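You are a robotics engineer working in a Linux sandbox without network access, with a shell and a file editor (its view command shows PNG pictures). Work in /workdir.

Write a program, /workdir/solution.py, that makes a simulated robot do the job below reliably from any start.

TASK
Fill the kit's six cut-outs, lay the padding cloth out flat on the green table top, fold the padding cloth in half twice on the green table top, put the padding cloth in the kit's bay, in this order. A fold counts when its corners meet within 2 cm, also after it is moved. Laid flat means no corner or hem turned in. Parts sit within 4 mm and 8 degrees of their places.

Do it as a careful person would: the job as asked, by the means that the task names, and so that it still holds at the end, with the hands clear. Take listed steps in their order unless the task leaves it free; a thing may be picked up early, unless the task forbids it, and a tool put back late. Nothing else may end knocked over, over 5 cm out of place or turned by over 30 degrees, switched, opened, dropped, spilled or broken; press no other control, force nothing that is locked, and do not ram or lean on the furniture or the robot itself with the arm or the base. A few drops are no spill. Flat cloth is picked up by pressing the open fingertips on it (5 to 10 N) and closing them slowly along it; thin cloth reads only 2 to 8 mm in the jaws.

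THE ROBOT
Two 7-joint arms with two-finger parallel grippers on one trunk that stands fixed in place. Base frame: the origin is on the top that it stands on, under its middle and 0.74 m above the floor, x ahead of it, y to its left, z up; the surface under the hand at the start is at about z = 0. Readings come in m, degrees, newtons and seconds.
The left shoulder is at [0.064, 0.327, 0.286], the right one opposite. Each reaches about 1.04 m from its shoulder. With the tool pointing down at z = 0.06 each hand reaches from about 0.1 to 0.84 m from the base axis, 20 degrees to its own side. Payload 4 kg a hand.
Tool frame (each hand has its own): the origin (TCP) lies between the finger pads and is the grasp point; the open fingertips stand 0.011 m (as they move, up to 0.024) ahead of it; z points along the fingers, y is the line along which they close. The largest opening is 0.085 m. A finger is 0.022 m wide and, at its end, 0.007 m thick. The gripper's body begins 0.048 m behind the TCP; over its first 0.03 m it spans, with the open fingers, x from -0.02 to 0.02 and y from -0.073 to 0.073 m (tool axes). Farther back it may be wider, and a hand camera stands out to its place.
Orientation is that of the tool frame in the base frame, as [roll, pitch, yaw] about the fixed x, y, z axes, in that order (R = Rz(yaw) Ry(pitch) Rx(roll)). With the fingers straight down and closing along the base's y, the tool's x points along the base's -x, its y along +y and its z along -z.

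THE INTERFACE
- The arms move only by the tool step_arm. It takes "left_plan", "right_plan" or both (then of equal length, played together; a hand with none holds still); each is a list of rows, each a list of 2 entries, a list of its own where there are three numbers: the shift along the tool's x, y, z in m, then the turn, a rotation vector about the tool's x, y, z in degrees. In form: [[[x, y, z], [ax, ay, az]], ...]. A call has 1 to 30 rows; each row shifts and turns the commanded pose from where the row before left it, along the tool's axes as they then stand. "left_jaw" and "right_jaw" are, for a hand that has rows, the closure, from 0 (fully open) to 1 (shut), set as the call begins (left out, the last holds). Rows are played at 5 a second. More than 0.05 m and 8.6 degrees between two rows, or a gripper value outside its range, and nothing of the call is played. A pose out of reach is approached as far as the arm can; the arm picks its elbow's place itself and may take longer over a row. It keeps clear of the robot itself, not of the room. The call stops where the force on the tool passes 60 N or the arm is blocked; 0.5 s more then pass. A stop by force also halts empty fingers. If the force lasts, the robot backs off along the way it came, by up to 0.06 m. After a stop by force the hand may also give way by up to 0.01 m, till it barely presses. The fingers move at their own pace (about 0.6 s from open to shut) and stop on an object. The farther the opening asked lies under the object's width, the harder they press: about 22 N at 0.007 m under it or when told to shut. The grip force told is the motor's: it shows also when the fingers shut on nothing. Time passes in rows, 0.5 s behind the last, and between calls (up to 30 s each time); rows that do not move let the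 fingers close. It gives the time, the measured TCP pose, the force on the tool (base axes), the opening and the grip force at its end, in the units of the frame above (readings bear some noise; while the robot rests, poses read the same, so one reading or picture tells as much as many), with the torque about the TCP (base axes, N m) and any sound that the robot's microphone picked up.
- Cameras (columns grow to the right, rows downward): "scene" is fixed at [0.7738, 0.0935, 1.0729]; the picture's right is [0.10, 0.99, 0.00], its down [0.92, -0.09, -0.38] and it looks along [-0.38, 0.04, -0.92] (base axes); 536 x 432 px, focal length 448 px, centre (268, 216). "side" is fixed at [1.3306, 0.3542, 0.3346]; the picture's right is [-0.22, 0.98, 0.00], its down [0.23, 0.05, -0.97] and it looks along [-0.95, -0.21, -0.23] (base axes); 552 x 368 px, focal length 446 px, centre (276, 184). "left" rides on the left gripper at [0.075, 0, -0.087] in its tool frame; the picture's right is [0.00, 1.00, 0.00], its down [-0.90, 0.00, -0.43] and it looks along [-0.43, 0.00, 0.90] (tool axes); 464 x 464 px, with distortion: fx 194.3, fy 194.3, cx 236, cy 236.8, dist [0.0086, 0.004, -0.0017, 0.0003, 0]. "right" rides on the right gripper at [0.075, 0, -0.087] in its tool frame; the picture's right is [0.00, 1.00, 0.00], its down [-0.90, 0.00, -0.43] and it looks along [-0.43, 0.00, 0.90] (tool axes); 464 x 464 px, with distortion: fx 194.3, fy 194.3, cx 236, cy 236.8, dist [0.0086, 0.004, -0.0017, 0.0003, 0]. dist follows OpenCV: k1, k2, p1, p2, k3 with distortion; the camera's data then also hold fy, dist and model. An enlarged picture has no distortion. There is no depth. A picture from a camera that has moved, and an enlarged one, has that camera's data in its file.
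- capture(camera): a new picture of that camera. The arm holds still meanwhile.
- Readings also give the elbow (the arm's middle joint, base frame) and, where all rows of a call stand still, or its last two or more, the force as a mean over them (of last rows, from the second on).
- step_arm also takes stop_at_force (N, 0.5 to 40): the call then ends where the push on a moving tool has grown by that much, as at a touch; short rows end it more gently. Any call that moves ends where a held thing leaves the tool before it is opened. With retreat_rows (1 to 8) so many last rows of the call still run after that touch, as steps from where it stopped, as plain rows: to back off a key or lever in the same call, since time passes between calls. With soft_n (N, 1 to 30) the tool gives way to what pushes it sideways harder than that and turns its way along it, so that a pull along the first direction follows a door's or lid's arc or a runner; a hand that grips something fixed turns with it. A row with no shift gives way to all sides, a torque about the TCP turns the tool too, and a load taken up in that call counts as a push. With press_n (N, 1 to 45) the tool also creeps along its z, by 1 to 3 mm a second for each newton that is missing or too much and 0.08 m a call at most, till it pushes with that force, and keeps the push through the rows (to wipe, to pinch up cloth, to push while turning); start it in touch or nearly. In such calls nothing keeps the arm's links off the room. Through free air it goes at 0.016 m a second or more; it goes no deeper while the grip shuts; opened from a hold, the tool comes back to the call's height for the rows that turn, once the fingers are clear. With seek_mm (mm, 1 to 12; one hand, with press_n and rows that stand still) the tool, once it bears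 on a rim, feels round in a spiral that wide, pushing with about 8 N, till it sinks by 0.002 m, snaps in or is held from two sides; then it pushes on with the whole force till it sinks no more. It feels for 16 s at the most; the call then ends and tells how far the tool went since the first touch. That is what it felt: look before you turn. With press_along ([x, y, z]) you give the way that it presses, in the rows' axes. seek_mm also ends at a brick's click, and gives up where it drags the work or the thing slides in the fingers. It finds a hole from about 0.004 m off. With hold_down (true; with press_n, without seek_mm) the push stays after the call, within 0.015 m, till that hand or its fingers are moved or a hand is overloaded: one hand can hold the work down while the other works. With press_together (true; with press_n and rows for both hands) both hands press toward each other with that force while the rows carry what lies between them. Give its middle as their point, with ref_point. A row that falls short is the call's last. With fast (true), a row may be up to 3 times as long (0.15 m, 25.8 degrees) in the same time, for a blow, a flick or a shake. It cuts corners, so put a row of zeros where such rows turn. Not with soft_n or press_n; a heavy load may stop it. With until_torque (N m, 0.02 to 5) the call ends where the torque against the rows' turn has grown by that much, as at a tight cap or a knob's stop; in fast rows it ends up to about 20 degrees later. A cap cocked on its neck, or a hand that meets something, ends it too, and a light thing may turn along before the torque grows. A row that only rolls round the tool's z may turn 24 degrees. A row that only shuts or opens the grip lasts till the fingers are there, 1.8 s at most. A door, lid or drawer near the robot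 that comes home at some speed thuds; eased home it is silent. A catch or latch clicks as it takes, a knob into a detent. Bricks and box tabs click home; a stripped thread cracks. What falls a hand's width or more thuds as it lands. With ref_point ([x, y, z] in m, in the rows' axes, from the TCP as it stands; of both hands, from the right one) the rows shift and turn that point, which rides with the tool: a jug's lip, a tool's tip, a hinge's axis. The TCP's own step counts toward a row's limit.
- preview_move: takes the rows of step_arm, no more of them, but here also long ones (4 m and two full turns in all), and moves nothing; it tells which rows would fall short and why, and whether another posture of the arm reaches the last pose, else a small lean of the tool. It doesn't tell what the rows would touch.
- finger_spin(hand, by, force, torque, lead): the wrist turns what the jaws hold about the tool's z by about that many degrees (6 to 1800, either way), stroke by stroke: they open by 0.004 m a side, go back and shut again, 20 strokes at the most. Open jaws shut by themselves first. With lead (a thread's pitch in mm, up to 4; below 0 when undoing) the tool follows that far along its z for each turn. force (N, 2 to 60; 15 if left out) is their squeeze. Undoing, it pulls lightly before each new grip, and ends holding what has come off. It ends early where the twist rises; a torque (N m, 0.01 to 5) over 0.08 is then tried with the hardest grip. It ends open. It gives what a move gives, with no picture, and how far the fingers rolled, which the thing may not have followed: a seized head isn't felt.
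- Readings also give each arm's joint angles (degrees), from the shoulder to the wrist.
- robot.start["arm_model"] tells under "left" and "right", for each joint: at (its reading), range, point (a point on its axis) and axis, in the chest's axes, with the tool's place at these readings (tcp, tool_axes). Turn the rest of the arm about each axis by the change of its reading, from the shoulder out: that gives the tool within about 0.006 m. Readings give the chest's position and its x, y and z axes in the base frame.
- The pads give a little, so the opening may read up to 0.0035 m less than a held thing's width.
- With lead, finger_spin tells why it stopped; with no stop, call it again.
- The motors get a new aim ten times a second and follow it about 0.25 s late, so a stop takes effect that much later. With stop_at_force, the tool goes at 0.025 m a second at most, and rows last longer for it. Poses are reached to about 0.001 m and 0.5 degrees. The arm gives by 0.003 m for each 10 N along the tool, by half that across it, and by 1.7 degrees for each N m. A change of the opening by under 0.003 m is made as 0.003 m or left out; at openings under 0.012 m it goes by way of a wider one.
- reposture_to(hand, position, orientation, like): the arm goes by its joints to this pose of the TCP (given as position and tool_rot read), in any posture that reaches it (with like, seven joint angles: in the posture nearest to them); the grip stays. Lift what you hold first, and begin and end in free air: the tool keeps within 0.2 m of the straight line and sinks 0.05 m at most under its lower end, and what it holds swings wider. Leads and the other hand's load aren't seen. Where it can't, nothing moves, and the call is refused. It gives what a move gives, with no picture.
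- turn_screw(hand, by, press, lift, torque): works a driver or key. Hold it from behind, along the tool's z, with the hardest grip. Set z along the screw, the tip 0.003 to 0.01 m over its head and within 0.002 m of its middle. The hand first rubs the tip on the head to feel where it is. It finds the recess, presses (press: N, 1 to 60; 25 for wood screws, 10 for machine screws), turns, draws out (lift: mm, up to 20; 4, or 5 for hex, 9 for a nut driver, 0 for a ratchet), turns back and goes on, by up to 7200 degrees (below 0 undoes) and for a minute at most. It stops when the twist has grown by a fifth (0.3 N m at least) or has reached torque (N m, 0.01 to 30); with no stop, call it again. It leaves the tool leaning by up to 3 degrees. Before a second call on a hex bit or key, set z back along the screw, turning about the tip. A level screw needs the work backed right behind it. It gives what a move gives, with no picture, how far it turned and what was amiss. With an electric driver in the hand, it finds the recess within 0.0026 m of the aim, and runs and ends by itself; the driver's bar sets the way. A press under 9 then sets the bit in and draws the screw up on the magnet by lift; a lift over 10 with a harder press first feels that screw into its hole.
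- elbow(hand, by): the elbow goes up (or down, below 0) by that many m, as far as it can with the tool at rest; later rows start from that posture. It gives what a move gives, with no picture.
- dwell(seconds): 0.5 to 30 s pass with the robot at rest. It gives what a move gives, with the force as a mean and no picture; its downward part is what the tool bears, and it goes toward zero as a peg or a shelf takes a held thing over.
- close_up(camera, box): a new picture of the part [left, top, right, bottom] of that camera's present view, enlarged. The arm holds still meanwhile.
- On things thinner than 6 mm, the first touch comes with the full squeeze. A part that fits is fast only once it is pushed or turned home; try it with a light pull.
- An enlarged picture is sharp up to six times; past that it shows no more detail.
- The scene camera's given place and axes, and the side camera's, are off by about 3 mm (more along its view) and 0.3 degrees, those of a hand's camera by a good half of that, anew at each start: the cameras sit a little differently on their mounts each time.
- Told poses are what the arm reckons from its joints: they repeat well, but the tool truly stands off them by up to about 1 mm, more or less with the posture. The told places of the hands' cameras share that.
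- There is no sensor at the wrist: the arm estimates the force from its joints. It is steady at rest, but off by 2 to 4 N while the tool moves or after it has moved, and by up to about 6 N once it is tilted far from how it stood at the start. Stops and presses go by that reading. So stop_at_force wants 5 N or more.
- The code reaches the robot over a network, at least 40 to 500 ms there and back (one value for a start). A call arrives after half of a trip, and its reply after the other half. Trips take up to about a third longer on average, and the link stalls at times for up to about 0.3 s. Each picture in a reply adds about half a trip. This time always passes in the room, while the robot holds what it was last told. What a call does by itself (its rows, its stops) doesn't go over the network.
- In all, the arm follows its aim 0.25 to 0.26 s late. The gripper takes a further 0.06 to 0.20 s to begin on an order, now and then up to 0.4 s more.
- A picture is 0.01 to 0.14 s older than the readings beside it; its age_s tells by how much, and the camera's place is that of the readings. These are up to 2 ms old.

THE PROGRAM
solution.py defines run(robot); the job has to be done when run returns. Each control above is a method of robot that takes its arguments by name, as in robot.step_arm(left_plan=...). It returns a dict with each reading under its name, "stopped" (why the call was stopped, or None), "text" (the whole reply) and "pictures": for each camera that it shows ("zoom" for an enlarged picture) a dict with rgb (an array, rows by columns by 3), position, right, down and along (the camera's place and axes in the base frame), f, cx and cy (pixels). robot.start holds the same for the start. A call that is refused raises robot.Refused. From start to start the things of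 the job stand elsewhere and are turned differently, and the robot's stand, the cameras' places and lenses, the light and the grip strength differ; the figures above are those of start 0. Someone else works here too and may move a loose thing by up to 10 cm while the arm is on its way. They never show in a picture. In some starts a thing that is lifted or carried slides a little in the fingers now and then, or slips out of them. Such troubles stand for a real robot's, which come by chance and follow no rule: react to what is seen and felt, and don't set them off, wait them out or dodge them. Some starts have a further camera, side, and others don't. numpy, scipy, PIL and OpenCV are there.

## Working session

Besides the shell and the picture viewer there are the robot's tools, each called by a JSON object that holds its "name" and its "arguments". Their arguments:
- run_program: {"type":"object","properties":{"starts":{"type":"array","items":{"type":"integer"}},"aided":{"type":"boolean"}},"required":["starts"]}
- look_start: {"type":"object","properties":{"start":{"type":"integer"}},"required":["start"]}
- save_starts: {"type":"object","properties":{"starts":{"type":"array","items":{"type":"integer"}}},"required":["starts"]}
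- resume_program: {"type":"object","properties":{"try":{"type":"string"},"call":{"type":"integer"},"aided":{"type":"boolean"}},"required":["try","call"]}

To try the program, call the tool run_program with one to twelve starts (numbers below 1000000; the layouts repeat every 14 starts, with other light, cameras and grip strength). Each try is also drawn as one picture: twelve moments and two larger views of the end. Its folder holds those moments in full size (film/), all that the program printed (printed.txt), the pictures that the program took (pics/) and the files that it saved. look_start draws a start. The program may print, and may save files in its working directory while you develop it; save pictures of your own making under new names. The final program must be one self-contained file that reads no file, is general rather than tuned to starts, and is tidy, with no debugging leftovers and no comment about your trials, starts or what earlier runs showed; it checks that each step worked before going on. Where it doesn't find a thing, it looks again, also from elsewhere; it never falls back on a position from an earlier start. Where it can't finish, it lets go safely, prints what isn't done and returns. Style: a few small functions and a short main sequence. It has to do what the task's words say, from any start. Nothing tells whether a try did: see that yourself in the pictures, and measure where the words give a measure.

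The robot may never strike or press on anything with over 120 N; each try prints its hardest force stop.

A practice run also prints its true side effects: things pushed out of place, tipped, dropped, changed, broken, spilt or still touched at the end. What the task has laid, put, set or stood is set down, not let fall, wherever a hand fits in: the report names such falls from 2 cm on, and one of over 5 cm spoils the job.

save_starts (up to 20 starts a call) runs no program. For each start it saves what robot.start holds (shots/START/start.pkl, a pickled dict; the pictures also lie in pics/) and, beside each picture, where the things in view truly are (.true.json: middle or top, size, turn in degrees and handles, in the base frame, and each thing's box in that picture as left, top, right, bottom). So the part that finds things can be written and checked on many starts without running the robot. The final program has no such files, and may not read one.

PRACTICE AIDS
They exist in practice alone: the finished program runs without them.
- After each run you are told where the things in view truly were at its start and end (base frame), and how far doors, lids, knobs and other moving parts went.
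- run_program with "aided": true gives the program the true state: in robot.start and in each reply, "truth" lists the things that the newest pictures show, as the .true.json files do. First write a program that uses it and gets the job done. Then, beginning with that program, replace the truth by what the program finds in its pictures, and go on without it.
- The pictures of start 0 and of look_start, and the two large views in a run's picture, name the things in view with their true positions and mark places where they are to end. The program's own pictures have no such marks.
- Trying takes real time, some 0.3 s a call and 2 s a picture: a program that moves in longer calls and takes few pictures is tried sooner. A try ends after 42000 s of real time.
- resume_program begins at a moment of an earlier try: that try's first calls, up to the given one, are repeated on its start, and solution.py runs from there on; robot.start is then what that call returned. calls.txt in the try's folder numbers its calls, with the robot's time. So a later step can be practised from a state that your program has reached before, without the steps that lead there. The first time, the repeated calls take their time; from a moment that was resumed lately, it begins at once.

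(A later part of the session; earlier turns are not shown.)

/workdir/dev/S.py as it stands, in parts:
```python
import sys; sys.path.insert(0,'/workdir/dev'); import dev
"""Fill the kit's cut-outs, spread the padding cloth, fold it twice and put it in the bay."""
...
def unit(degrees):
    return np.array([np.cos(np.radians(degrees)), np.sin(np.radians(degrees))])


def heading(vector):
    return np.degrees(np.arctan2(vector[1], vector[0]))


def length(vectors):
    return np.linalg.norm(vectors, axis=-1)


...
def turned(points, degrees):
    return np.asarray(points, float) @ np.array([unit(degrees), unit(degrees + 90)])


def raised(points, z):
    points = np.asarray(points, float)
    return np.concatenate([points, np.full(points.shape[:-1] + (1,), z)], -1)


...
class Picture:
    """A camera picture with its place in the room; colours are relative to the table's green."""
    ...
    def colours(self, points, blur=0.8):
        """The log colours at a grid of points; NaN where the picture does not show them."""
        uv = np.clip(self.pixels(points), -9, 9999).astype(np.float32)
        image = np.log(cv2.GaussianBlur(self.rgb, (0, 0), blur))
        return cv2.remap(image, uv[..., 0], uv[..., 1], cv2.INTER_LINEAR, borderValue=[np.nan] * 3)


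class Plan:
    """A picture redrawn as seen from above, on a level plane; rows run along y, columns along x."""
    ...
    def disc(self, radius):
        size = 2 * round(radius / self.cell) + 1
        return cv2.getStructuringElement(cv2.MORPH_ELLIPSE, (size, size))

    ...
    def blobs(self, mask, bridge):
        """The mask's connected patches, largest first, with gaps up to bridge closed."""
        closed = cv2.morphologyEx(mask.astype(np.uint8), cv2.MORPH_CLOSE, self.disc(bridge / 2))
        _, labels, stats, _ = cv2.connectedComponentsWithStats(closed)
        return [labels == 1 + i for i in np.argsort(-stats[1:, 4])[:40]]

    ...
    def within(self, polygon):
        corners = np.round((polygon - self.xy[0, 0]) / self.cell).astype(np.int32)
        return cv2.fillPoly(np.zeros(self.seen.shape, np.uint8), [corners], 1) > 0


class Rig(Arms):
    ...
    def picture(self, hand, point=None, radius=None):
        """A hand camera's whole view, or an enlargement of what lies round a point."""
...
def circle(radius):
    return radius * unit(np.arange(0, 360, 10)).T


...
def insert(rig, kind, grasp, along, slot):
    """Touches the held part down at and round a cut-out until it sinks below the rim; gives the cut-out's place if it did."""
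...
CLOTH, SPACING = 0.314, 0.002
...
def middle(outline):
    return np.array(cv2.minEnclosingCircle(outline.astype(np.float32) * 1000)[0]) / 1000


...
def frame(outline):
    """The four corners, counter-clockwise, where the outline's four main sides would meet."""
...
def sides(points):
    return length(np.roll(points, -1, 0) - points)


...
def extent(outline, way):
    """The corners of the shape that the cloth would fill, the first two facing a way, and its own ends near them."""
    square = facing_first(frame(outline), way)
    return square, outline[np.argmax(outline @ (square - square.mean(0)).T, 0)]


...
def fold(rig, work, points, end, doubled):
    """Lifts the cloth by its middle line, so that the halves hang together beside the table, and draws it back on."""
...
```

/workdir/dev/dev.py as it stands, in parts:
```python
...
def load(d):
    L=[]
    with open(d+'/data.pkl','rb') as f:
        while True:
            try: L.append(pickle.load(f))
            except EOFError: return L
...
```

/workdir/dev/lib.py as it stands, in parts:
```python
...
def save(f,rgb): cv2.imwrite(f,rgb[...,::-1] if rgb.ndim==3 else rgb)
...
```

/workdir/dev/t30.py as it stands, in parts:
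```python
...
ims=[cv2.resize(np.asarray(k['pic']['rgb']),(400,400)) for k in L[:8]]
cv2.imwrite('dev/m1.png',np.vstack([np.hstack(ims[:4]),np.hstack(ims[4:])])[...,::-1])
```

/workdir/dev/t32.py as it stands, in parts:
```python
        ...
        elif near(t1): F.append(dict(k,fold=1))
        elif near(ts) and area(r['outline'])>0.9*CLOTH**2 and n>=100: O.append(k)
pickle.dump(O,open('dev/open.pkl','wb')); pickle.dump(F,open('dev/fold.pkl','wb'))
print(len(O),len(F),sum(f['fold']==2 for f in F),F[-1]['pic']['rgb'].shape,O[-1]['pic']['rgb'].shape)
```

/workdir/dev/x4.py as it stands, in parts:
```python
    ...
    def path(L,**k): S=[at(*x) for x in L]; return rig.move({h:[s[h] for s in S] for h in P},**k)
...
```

```bash
cd /workdir && ls runs/*/data.pkl | sed 's/runs.//;s/_.*//' | uniq -c | tr '\n' ' '; ls -la dev/*.pkl; cat > dev/t33.py <<'E'
import sys,pickle; sys.path.insert(0,'/workdir/dev')
from S import *
F=[f for f in pickle.load(open('dev/fold.pkl','rb')) if f['fold']==2]
T=[]
for i,f in enumerate(F):
    C=f['C']; o=f['outline']; P=frame(o); k=length(P-C[:,:2].mean(0)).argmin(); P=np.roll(P,3-k,0)
    ex=sides(P)-CLOTH/2; astray=max(abs(cv2.pointPolygonTest(np.float32(P)*1000,p*1000,True)) for p in o)/1000
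    ok=-0.016<ex.min() and ex.max()<0.0135 and astray<0.0145
    d3=length(C[:,None]-C).max(); d2=length((C[:,None]-C)[...,:2]).max()
    if not ok: continue
    pic=Picture(f['pic'],f['green']); u=unit(heading(P[0]-P[3])); v=unit(heading(P[2]-P[3]))
    g=np.arange(-0.01,0.17,0.001); xy=P[3]+g[None,:,None]*u+g[:,None,None]*v
    c=pic.colours(raised(xy,0.008),0.8)[...,:2].mean(2)
    G=np.hypot(*np.gradient(c)); 
    a=np.clip(np.exp(np.nan_to_num(c-np.nanpercentile(c,90)))*220,0,255); b=np.clip(np.nan_to_num(G)*5000,0,255)
    im=np.dstack([np.hstack([a,b])]*3).astype(np.uint8).copy()
    for q in C[np.argsort(C[:,2])[-1:]]:
        w=np.linalg.solve(np.array([u,v]).T,q[:2]-P[3]); cv2.circle(im,tuple(np.round(w*1000+10).astype(int).tolist()),2,(255,0,0),-1)
    cv2.putText(im,'%d %s %d/%d'%(i,f['run'][:3]+f['run'][-3:],d3*1000,d2*1000),(30,170),0,0.4,(255,0,0) if d3>0.0205 else (0,0,255),1); T.append(im)
n=4; T+=[T[0]*0]*(-len(T)%n); dev.save('dev/m1.png',np.vstack([np.hstack(T[i:i+n]) for i in range(0,len(T),n)])); print(len(T))
E
python3 dev/t33.py
```

```text
     10 040       6 041      12 043       8 044       1 050       1 051       3 052       1 053       1 054       1 055       1 056       1 057       1 058       1 059       8 060       1 061       1 062       3 063       1 064       1 065       1 066       1 067       1 068       1 069       1 070       1 071       1 072       1 073       1 074       1 075       1 076       1 077       1 078       1 079       1 080       1 081       1 082       1 083       1 084       1 085       6 086       1 087       1 088       1 089       1 090       1 091       1 092       2 093       1 094       3 095       1 096       1 097       1 098       1 099       1 100       1 101       1 102       1 103       1 104       1 105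       1 106       3 107       1 108       1 109       1 110       1 111       1 112       1 113       1 114       1 115       1 116       1 117       1 118       1 119      12 120 -rw-r--r-- 1 agent agent 56764408 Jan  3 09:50 dev/fold.pkl
-rw-r--r-- 1 agent agent 78779785 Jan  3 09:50 dev/open.pkl
56
```

View /workdir/dev/m1.png

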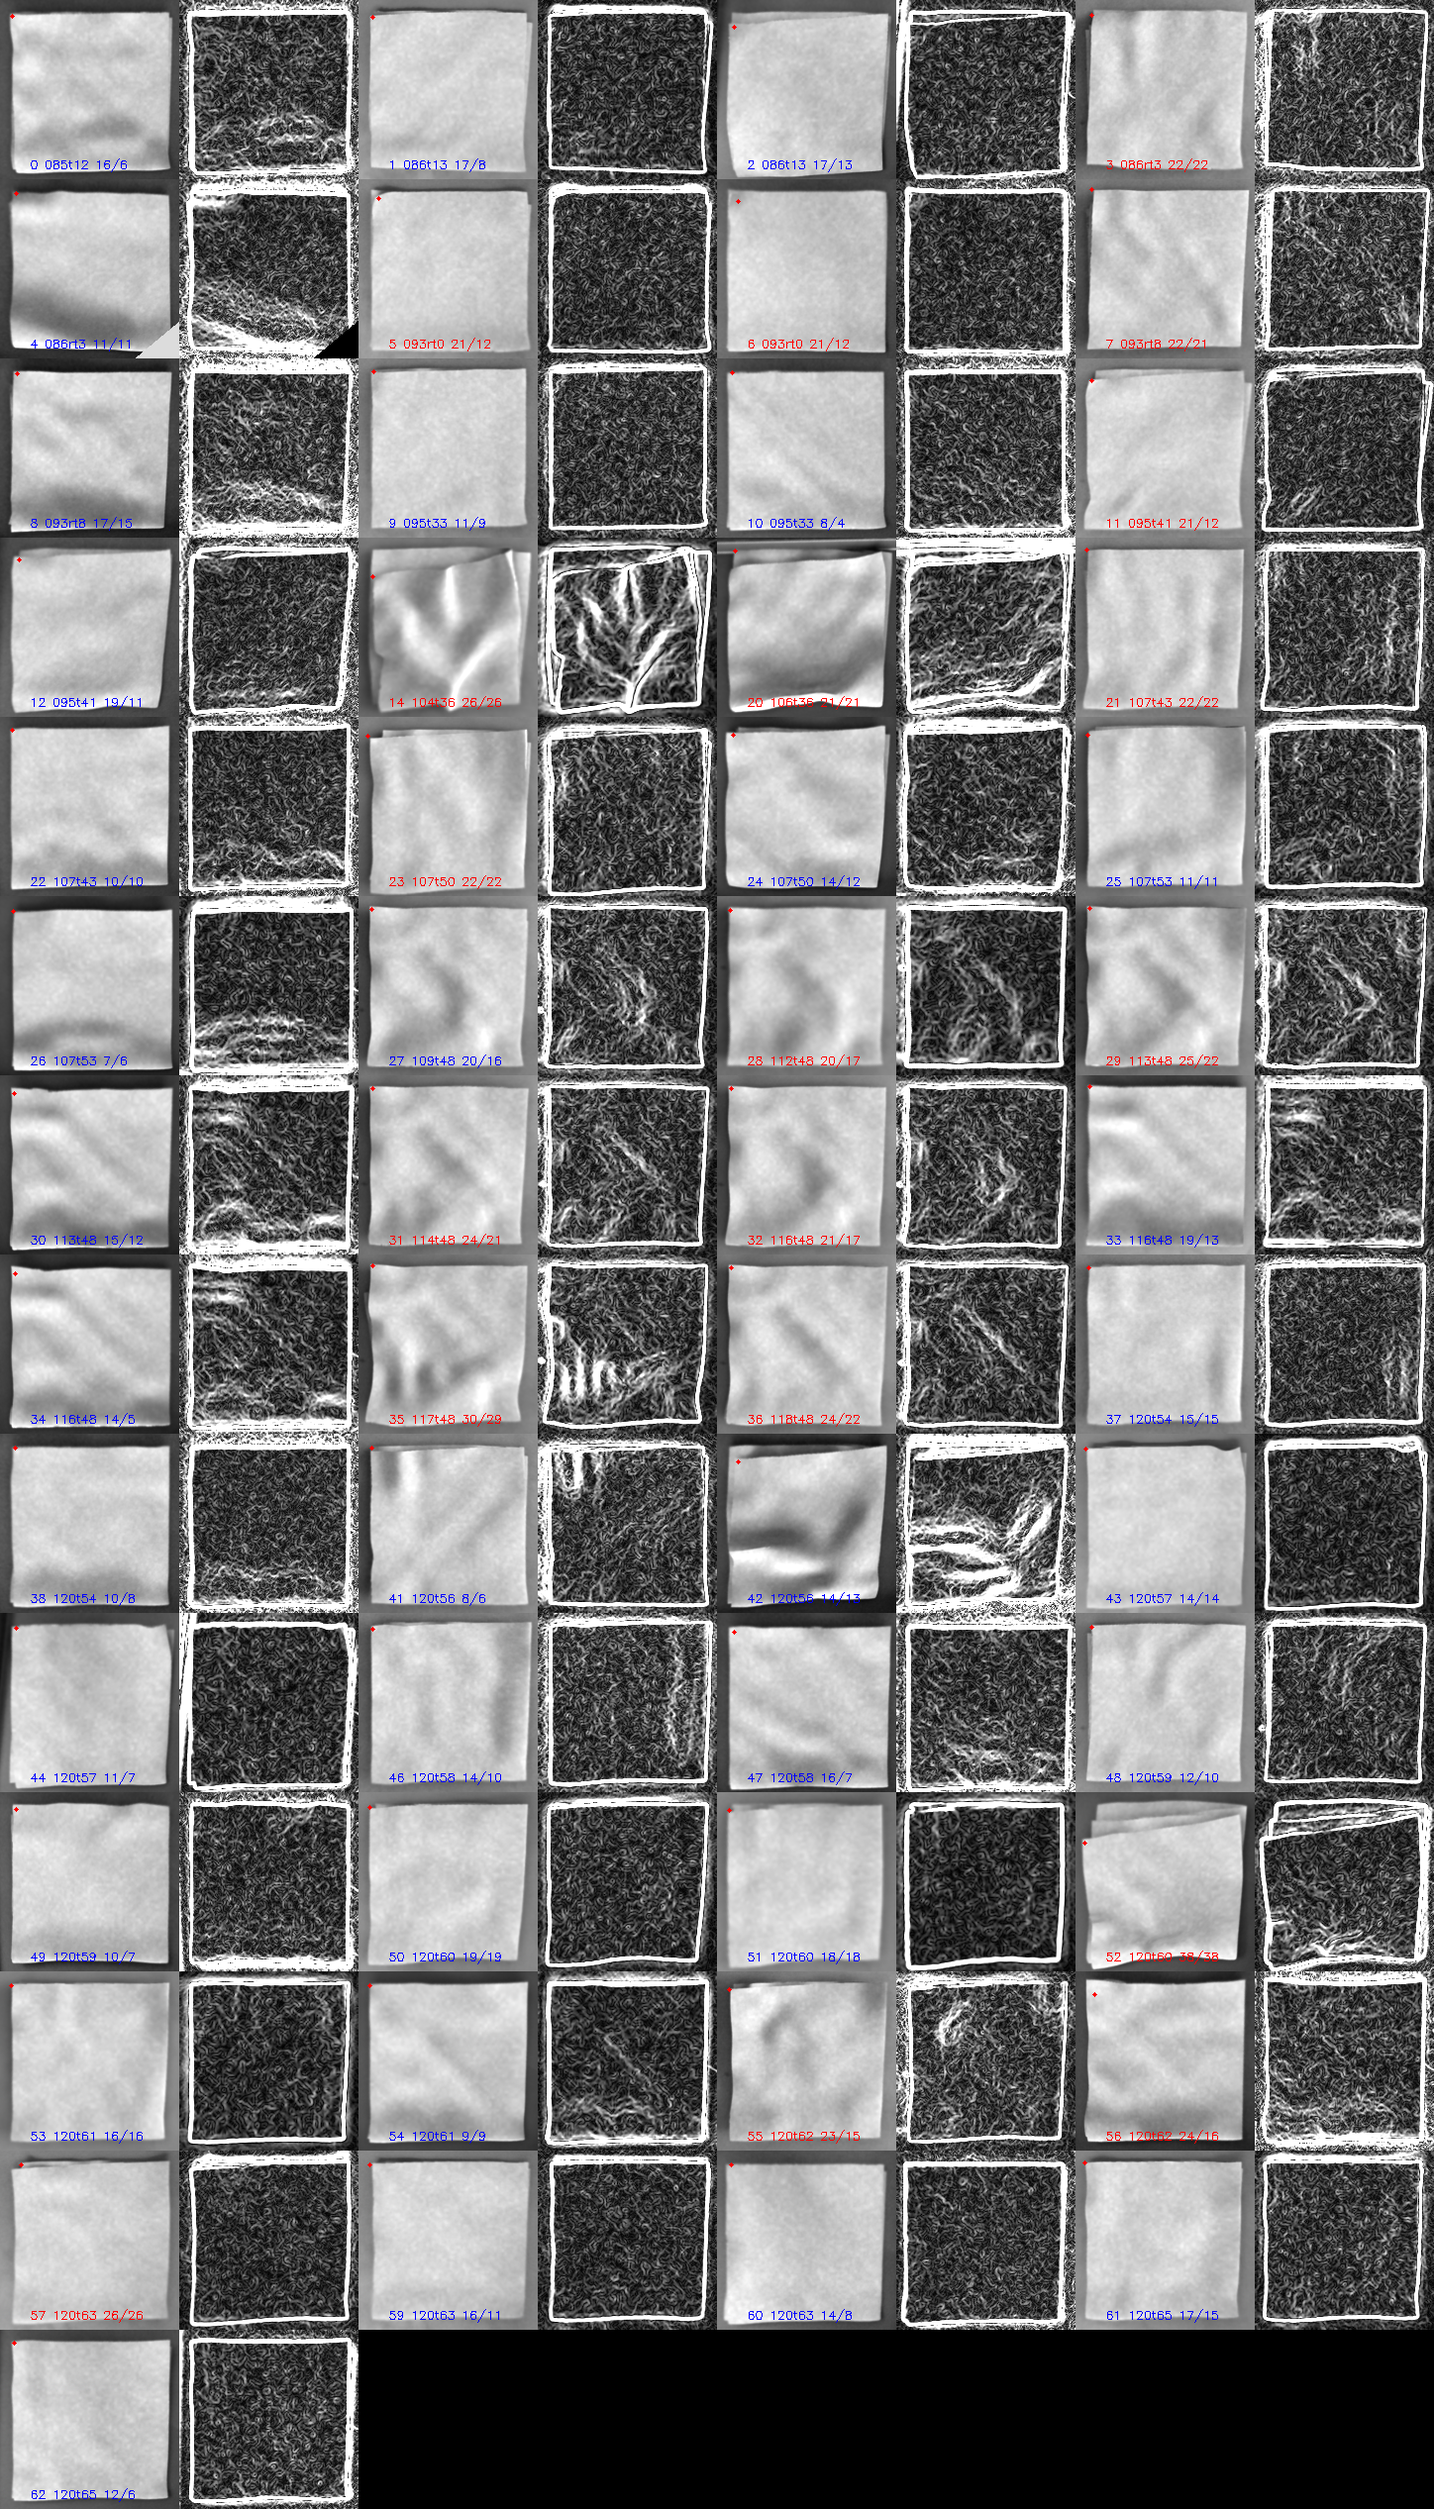

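```bash
cd /workdir && sed -i 's/and n>=100/and n>=85/' dev/t32.py && python3 dev/t32.py && cat > dev/t34.py <<'E'
import sys,pickle; sys.path.insert(0,'/workdir/dev')
from S import *
O=pickle.load(open('dev/open.pkl','rb')); R=[]; seen=set()
for f in O:
    if int(f['run'][:3])<107: continue
    o=f['outline']; F,T=extent(o,0); pic=Picture(f['pic'],f['green'])
    for i in range(4):
        j=length(f['C'][:,:2]-F[i]).argmin(); c=f['C'][j]; e=length(F[i]-c[:2]); m=length(F[i]-T[i])
        key=(f['run'],j,round(e*400),round(c[2]*400))
        if key in seen or m>0.014 or e<0.009: continue
        seen.add(key)
        u=unit(heading(F[(i+1)%4]-F[i])); v=unit(heading(F[i-1]-F[i])); g=np.arange(-0.01,0.06,0.0005); xy=F[i]+g[None,:,None]*u+g[:,None,None]*v
        col=pic.colours(raised(xy,0.002),0.4); im=np.clip(np.exp(col-np.nanpercentile(col[...,0],70))*190,0,255).astype(np.uint8).copy()
        w=np.linalg.solve(np.array([u,v]).T,c[:2]-F[i]); cv2.circle(im,tuple(np.round(w*2000+20).astype(int).tolist()),1,(255,0,0),-1); cv2.circle(im,(20,20),1,(0,0,255),-1)
        cv2.putText(im,'c%d e%d m%d z%d'%(j,e*1000,m*1000,c[2]*1000),(2,135),0,0.42,(0,0,0),1); R.append((m,im))
R.sort(key=lambda r:r[0]); T=[r[1] for r in R]
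n=10; T+=[T[0]*0]*(-len(T)%n); dev.save('dev/m1.png',np.vstack([np.hstack(T[i:i+n]) for i in range(0,len(T),n)])); print(len(T))
E
python3 dev/t34.py
```

```text
147 87 63 (464, 464, 3) (464, 464, 3)
70
```

View /workdir/dev/m1.png

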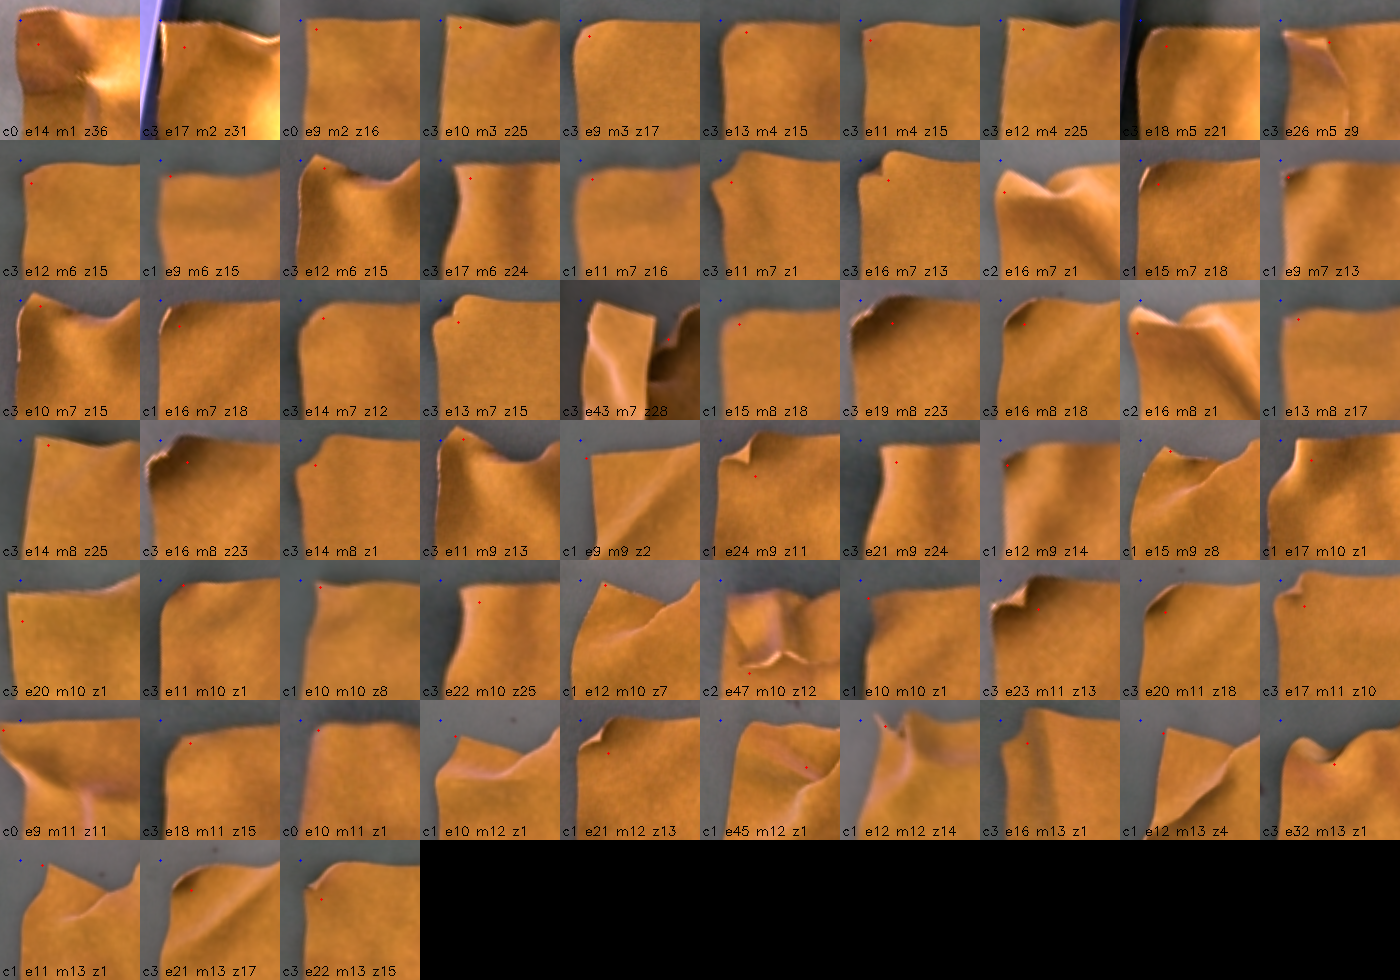

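```bash
cd /workdir && cat > dev/t35.py <<'E'
import sys,pickle; sys.path.insert(0,'/workdir/dev')
from S import *
O=pickle.load(open('dev/open.pkl','rb')); R=[]; seen=set(); flat=[]
for f in O:
    o=f['outline']; F,T=extent(o,0); pic=Picture(f['pic'],f['green'])
    for i in range(4):
        j=length(f['C'][:,:2]-F[i]).argmin(); c=f['C'][j]; e=length(F[i]-c[:2]); m=length(F[i]-T[i])
        al,ac=turned(o-T[i],-heading(F[i]-F.mean(0))).T; D=0.008
        h=np.ptp(ac[al>-D])/2-D
        key=(f['run'],j,round(e*400),round(c[2]*400))
        if key in seen or m>0.0125: continue
        seen.add(key)
        if e<0.009 and h<0.005: flat.append(h); continue
        u=unit(heading(F[(i+1)%4]-F[i])); v=unit(heading(F[i-1]-F[i])); g=np.arange(-0.01,0.06,0.0005); xy=F[i]+g[None,:,None]*u+g[:,None,None]*v
        col=pic.colours(raised(xy,0.002),0.4); im=np.clip(np.exp(col-np.nanpercentile(col[...,0],70))*190,0,255).astype(np.uint8).copy()
        w=np.linalg.solve(np.array([u,v]).T,c[:2]-F[i]); cv2.circle(im,tuple(np.round(w*2000+20).astype(int).tolist()),1,(255,0,0),-1); cv2.circle(im,(20,20),1,(0,0,255),-1)
        cv2.putText(im,'e%d m%d z%d h%.1f'%(e*1000,m*1000,c[2]*1000,h*1000),(2,135),0,0.4,(0,0,0) if e<0.0165 else (255,255,255),1); R.append((h,im))
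R.sort(key=lambda r:r[0]); T=[r[1] for r in R]; print(len(flat),np.percentile(flat,[5,50,95]))
n=11; T+=[T[0]*0]*(-len(T)%n); dev.save('dev/m1.png',np.vstack([np.hstack(T[i:i+n]) for i in range(0,len(T),n)])); print(len(T))
E
python3 dev/t35.py
```

```text
206 [-0.0004  0.0013  0.0039]
77/workdir/dev/t35.py:15: RuntimeWarning: invalid value encountered in cast
  col=pic.colours(raised(xy,0.002),0.4); im=np.clip(np.exp(col-np.nanpercentile(col[...,0],70))*190,0,255).astype(np.uint8).copy()
```

View /workdir/dev/m1.png

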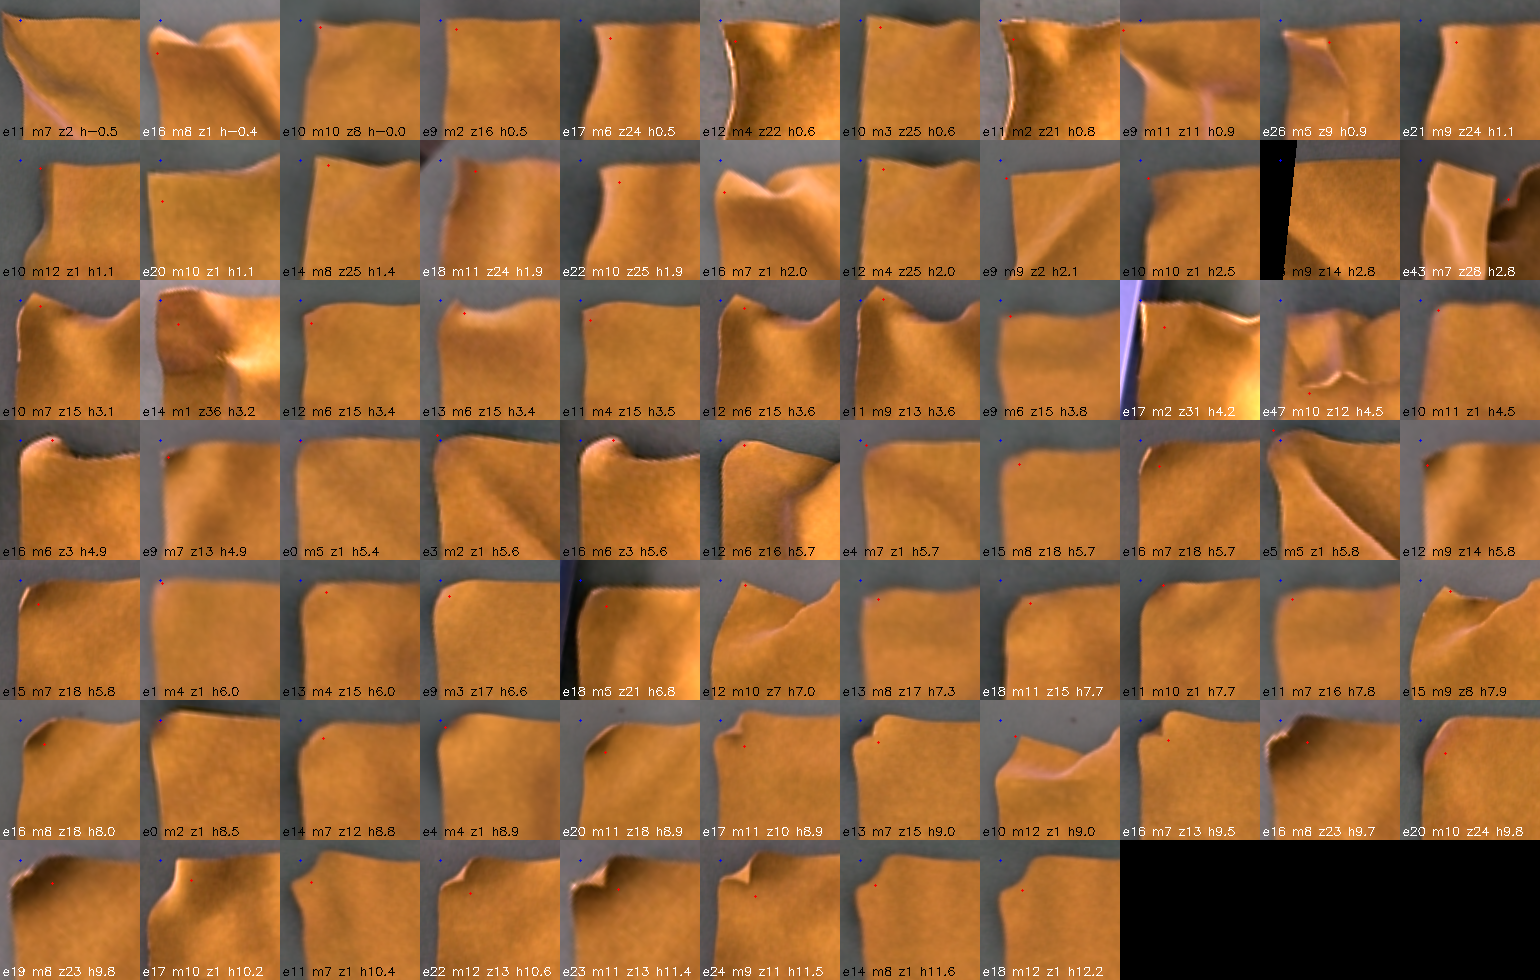

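```bash
cd /workdir && cat > dev/t36.py <<'E'
import sys,pickle; sys.path.insert(0,'/workdir/dev')
from S import *
def edges(pic,o):
    plan=Plan(pic,middle(o),0.25,0.001,0.002)
    light=np.nan_to_num(plan.light+plan.red/2); inside=plan.within(o)
    depth=cv2.distanceTransform(np.uint8(inside),cv2.DIST_L2,5)*plan.cell
    slope=np.hypot(*np.gradient(cv2.GaussianBlur(light,(0,0),0.7)))
    sharp=cv2.morphologyEx(slope,cv2.MORPH_TOPHAT,plan.disc(0.003))
    thr=max(0.012,4.5*np.median(sharp[depth>0.005]))
    m=(sharp>thr)&(depth>0.005); B=[b for b in plan.blobs(m,0.0) if b.sum()>=25]
    return plan,light,sharp,thr,depth,B
R=[]
if sys.argv[1]=='open':
  for f in pickle.load(open('dev/open.pkl','rb')):
    o=f['outline']; F,T=extent(o,0); m=length(F-T).max(); e=max(length(f['C'][:,:2]-p).min() for p in F)
    if m>0.016 or int(f['run'][:3])<100: continue
    plan,light,sharp,thr,depth,B=edges(Picture(f['pic'],f['green']),o)
    R.append((max([b.sum() for b in B],default=0),'e%d m%d t%d'%(e*1000,m*1000,f['top']*1000),light,B,o,plan))
else:
  for f in pickle.load(open('dev/fold.pkl','rb')):
    o=f['outline']; C=f['C']
    if f['fold']!=int(sys.argv[1]): continue
    plan,light,sharp,thr,depth,B=edges(Picture(f['pic'],f['green']),o)
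    D=np.sort(length(C[:,None]-C)[np.triu_indices(4,1)])
    R.append((max([b.sum() for b in B],default=0),'d%d'%(1000*D[-1 if f['fold']==2 else 1]),light,B,o,plan))
R.sort(key=lambda r:-r[0]); print([(int(r[0]),r[1]) for r in R]); T=[]
for n,s,light,B,o,plan in R[:24]:
    im=np.dstack([np.clip(np.exp(light-np.percentile(light[plan.within(o)],80))*200,0,255)]*3).astype(np.uint8)
    for b in B: im[b,1:]=im[b,1:]//2
    k=int(length(o-middle(o)).max()*1000)+5; im=cv2.resize(im[250-k:250+k,250-k:250+k],(280,280)); cv2.putText(im,'%d %s'%(n,s),(2,12),0,0.45,(255,255,0),1); T.append(im)
n=6; T+=[T[0]*0]*(-len(T)%n); dev.save('dev/m1.png',np.vstack([np.hstack(T[i:i+n]) for i in range(0,len(T),n)]))
E
python3 dev/t36.py open; cp dev/m1.png dev/m2.png; python3 dev/t36.py 2 | cut -c1-600
```

```text
[(992, 'e43 m15 t28'), (760, 'e8 m10 t17'), (532, 'e19 m8 t23'), (509, 'e16 m8 t23'), (422, 'e23 m11 t14'), (382, 'e16 m10 t22'), (315, 'e9 m11 t14'), (310, 'e8 m8 t12'), (309, 'e17 m6 t17'), (287, 'e47 m10 t20'), (283, 'e5 m4 t11'), (279, 'e17 m11 t17'), (277, 'e4 m3 t11'), (274, 'e11 m7 t16'), (271, 'e18 m11 t18'), (269, 'e13 m8 t17'), (264, 'e21 m13 t17'), (260, 'e8 m7 t14'), (256, 'e12 m13 t13'), (256, 'e8 m6 t15'), (252, 'e7 m4 t16'), (251, 'e6 m6 t11'), (248, 'e8 m7 t13'), (243, 'e6 m8 t13'), (241, 'e7 m4 t15'), (234, 'e9 m9 t12'), (228, 'e7 m5 t16'), (214, 'e3 m4 t10'), (209, 'e13 m8 t12'), (186, 'e23 m14 t11'), (180, 'e16 m7 t20'), (179, 'e14 m8 t12'), (174, 'e11 m7 t11'), (173, 'e9 m6 t15'), (161, 'e10 m12 t15'), (154, 'e22 m10 t25'), (149, 'e3 m3 t9'), (143, 'e16 m8 t18'), (140, 'e4 m6 t13'), (140, 'e20 m14 t10'), (138, 'e17 m5 t31'), (137, 'e16 m7 t17'), (134, 'e4 m4 t11'), (133, 'e18 m12 t9'), (127, 'e18 m14 t13'), (121, 'e11 m13 t10'), (112, 'e9 m12 t10'), (107, 'e12 m6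 t15'), (96, 'e11 m10 t16'), (92, 'e11 m13 t12'), (90, 'e17 m13 t9'), (86, 'e10 m7 t15'), (80, 'e24 m12 t16'), (80, 'e12 m10 t25'), (79, 'e20 m10 t15'), (76, 'e15 m9 t25'), (71, 'e5 m4 t10'), (66, 'e4 m6 t8'), (65, 'e16 m10 t18'), (63, 'e20 m11 t18'), (62, 'e16 m7 t13'), (53, 'e18 m5 t21'), (49, 'e32 m13 t16'), (48, 'e3 m7 t13'), (44, 'e5 m5 t12'), (43, 'e21 m12 t13'), (35, 'e15 m9 t18'), (34, 'e1 m5 t12'), (34, 'e3 m4 t8'), (31, 'e12 m6 t15'), (31, 'e18 m8 t18'), (31, 'e22 m12 t13'), (30, 'e6 m5 t13'), (30, 'e11 m7 t15'), (30, 'e15 m7 t18'), (29, 'e10 m11 t12'), (27, 'e2 m4 t8'), (25, 'e4 m4 t10'), (0, 'e13 m7 t15'), (0, 'e9 m6 t17'), (0, 'e8 m5 t17'), (0, 'e9 m4 t17'), (0, 'e4 m6 t10'), (0, 'e3 m4 t10'), (0, 'e4 m3 t7'), (0, 'e22 m13 t15'), (0, 'e13 m6 t15'), (0, 'e4 m7 t8'), (0, 'e1 m4 t7'), (0, 'e3 m3 t8'), (0, 'e3 m5 t8'), (0, 'e11 m5 t25'), (0, 'e10 m3 t25'), (0, 'e3 m4 t9'), (0, 'e4 m5 t9')]
[(1379, 'd31'), (1177, 'd26'), (895, 'd21'), (611, 'd14'), (478, 'd21'), (336, 'd20'), (334, 'd43'), (331, 'd38'), (269, 'd20'), (259, 'd20'), (248, 'd12'), (245, 'd24'), (243, 'd17'), (213, 'd8'), (171, 'd24'), (168, 'd20'), (166, 'd19'), (163, 'd20'), (160, 'd24'), (156, 'd21'), (149, 'd14'), (127, 'd22'), (125, 'd18'), (122, 'd26'), (118, 'd19'), (112, 'd23'), (110, 'd22'), (97, 'd14'), (87, 'd22'), (87, 'd15'), (53, 'd20'), (52, 'd11'), (48, 'd10'), (47, 'd7'), (46, 'd11'), (41, 'd10'), (35, 'd9'), (29, 'd30'), (27, 'd17'), (27, 'd14'), (0, 'd16'), (0, 'd21'), (0, 'd21'), (0, 'd17'), (0, '
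```

View /workdir/dev/m2.png

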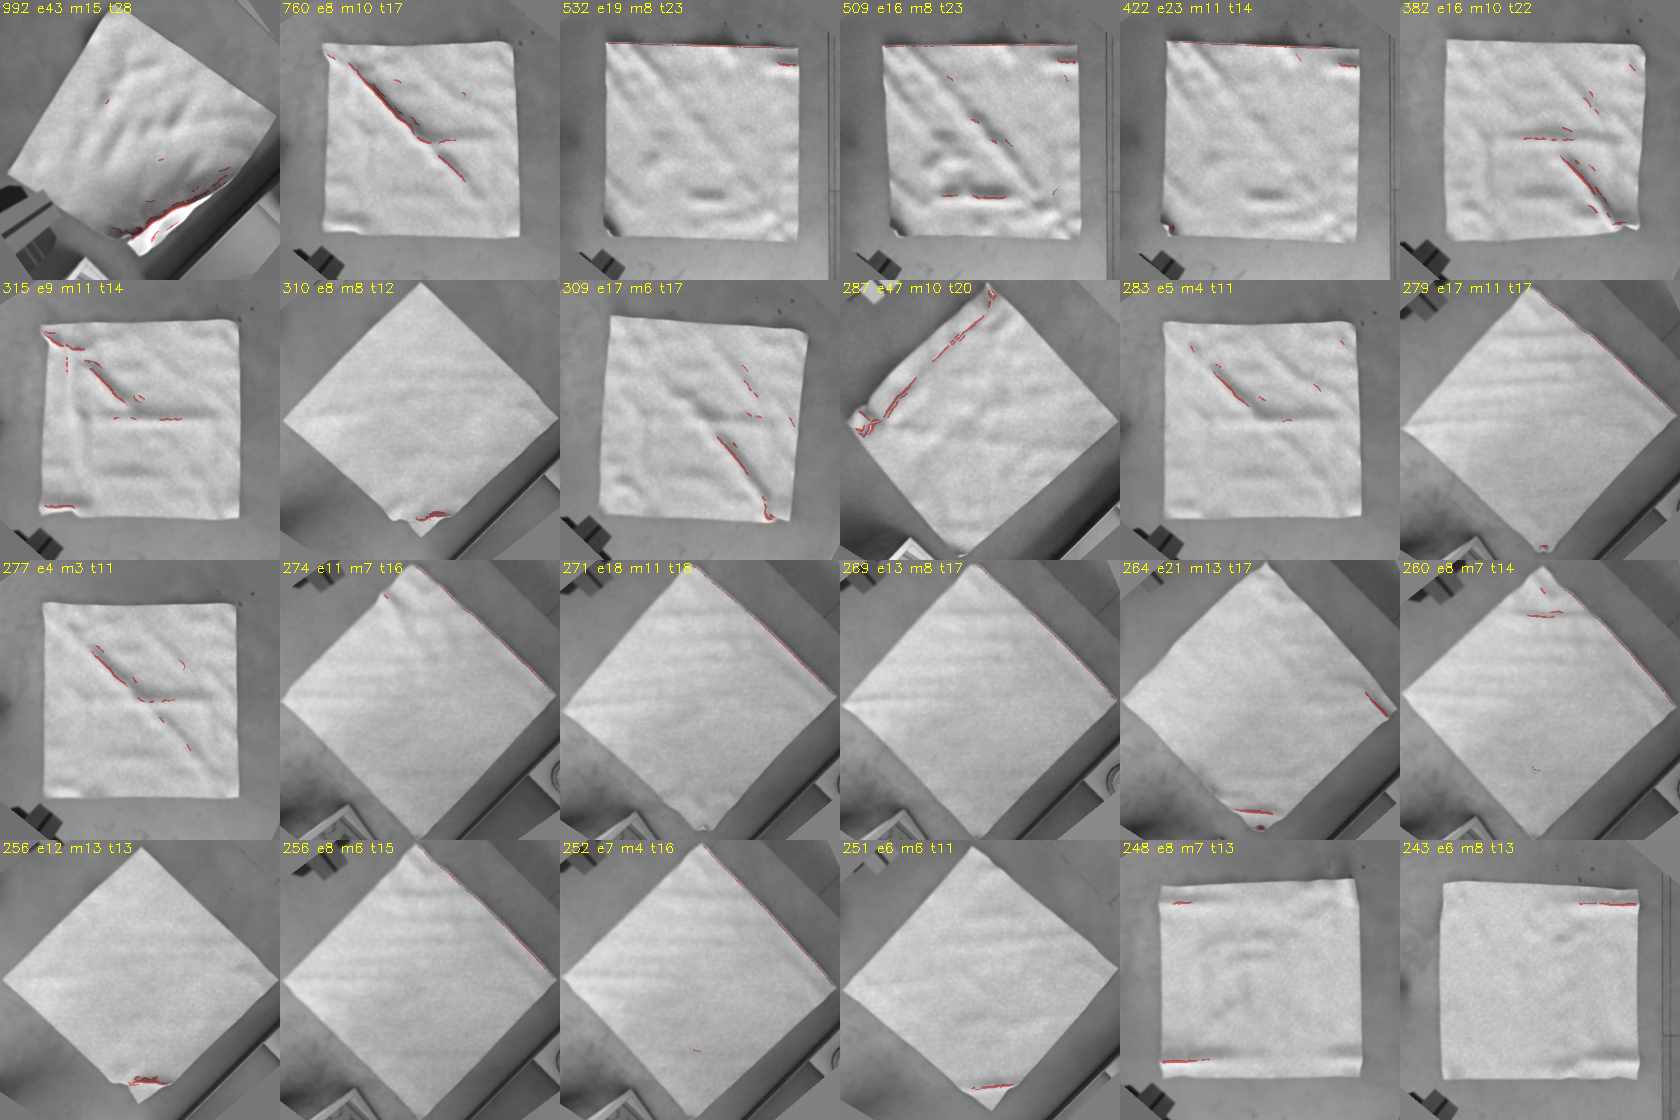

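View /workdir/dev/m1.png

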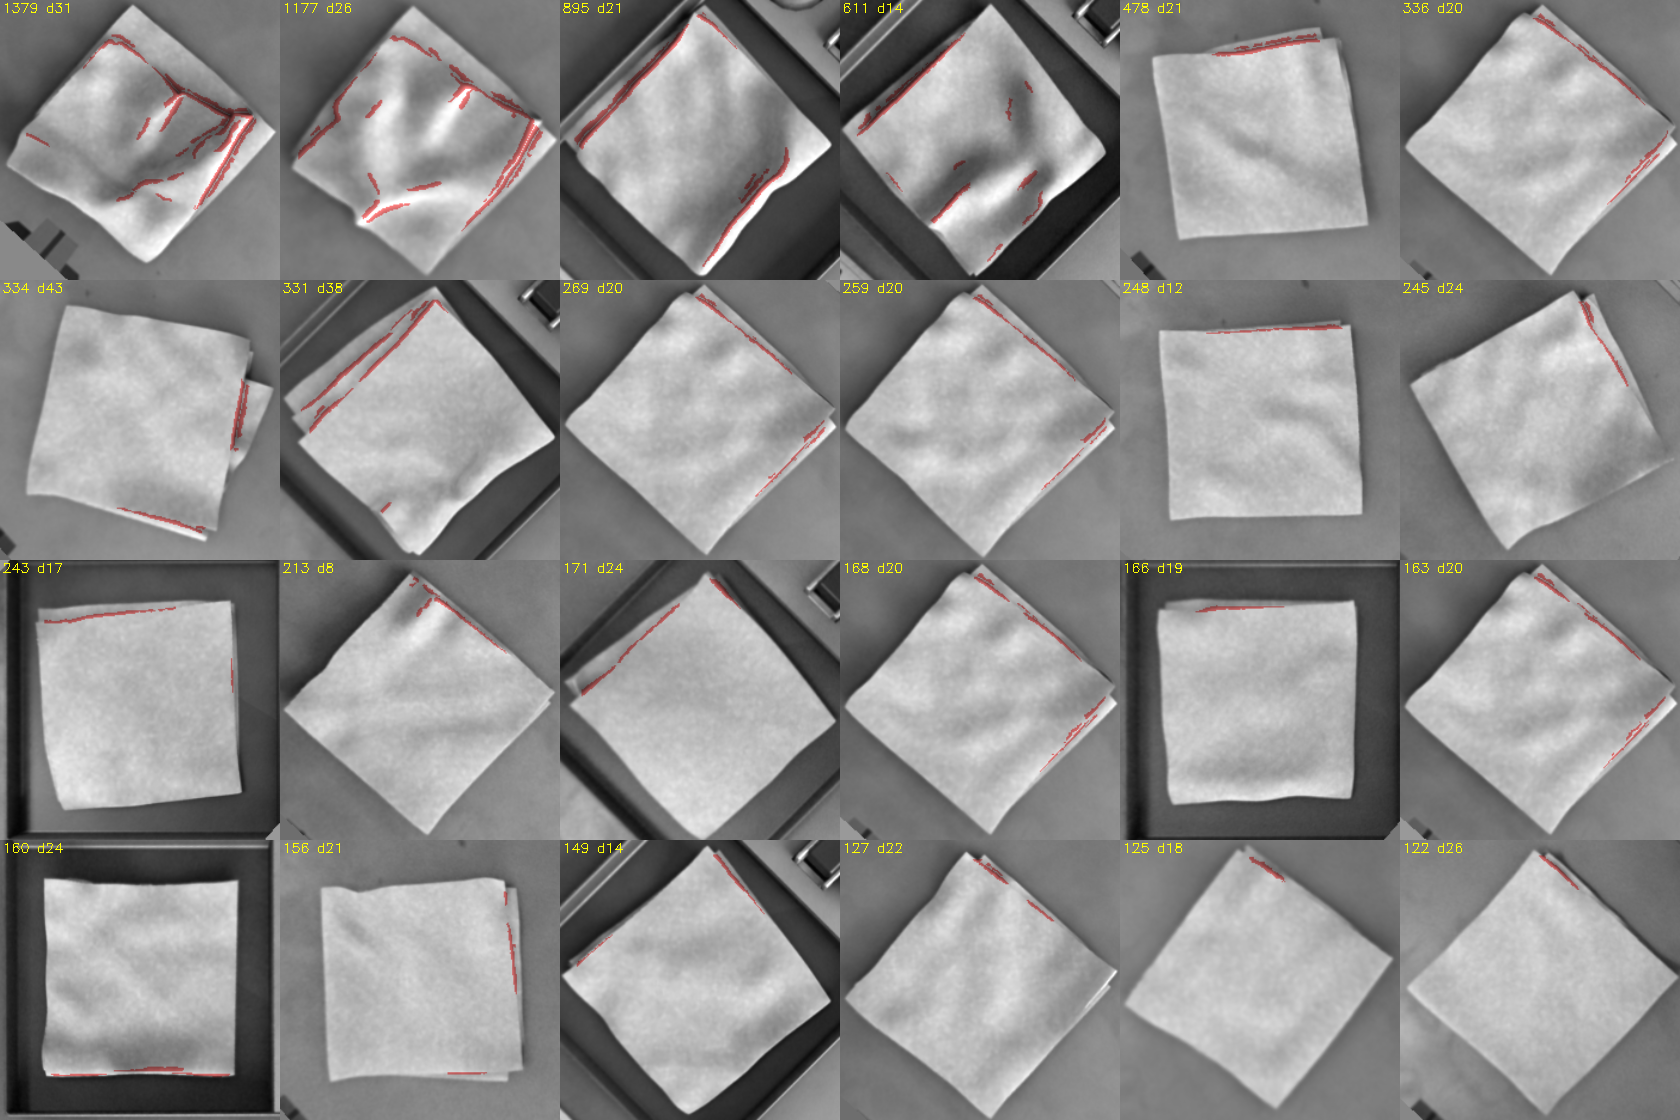

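```bash
cd /workdir && cat > dev/t37.py <<'E'
import sys,pickle; sys.path.insert(0,'/workdir/dev')
from S import *
def stepped(picture, corner, along, across):
    run, depth = np.mgrid[0.008:0.07:0.001, 0.01:0.06:0.001][..., None]
    grid = corner + run * unit(heading(along - corner)) + depth * unit(heading(across - corner))
    light = cv2.blur(np.nan_to_num(picture.colours(raised(grid, 0.002))[..., :2].mean(2)), (1, 7))
    sharp = cv2.morphologyEx(abs(np.gradient(light, axis=1)), cv2.MORPH_TOPHAT, np.ones((1, 7)))
    return np.percentile(sharp[:, 7:].max(1),65)
R=[]
for f in pickle.load(open('dev/fold.pkl','rb')):
    C=f['C']; o=f['outline']; P=frame(o); pic=Picture(f['pic'],f['green'])
    ks={length(P-c[:2]).argmin() for c in C}
    for k in ks:
        c=C[[length(P-c[:2]).argmin()==k for c in C]]; top=c[c[:,2].argmax()]
        for a,b in((P[k-1],P[(k+1)%4]),(P[(k+1)%4],P[k-1])):
            R.append((stepped(pic,P[k],a,b),(top[:2]-P[k])@unit(heading(b-P[k])),length(c[:,None]-c).max(),f['fold'],f['run']))
R.sort(reverse=True)
for i,r in enumerate(R):
    if i<16 or r[1]>0.015: print(i,'%.4f top %d d %d'%(r[0],r[1]*1000,r[2]*1000),r[3:])
print(len(R),np.percentile([r[0] for r in R],[50,80,90]))
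E
python3 dev/t37.py
```

```text
0 0.1556 top 25 d 43 (2, '120_start55')
1 0.1111 top 40 d 38 (2, '120_start60')
2 0.1080 top 32 d 31 (2, '104_start36')
3 0.0631 top 14 d 24 (2, '120_start63')
4 0.0443 top 29 d 26 (2, '104_start36')
5 0.0419 top 74 d 73 (1, '120_start57')
6 0.0378 top 40 d 44 (1, '120_start57')
7 0.0300 top 3 d 8 (2, '120_start56')
8 0.0251 top 3 d 6 (1, '120_start58')
9 0.0244 top 2 d 23 (2, '120_start62')
10 0.0227 top 8 d 14 (2, '116_start48')
11 0.0224 top 6 d 22 (2, '093_start8')
12 0.0222 top 2 d 6 (1, '120_start59')
13 0.0221 top 5 d 22 (2, '086_start3')
14 0.0220 top 8 d 23 (2, '120_start62')
15 0.0214 top 1 d 9 (1, '093_start8')
22 0.0206 top 17 d 24 (2, '120_start58')
37 0.0193 top 17 d 20 (2, '105_start36')
40 0.0190 top 18 d 43 (2, '120_start55')
52 0.0188 top 17 d 20 (2, '104_start36')
56 0.0186 top 18 d 20 (2, '106_start36')
62 0.0183 top 17 d 20 (2, '105_start36')
70 0.0180 top 18 d 20 (2, '105_start36')
72 0.0179 top 22 d 21 (2, '106_start36')
137 0.0146 top 21 d 24 (2, '120_start63')
144 0.0144 top 18 d 14 (2, '120_start56')
155 0.0142 top 17 d 17 (2, '086_start13')
209 0.0109 top 15 d 16 (1, '120_start58')
222 [0.0158 0.019  0.0206]
```

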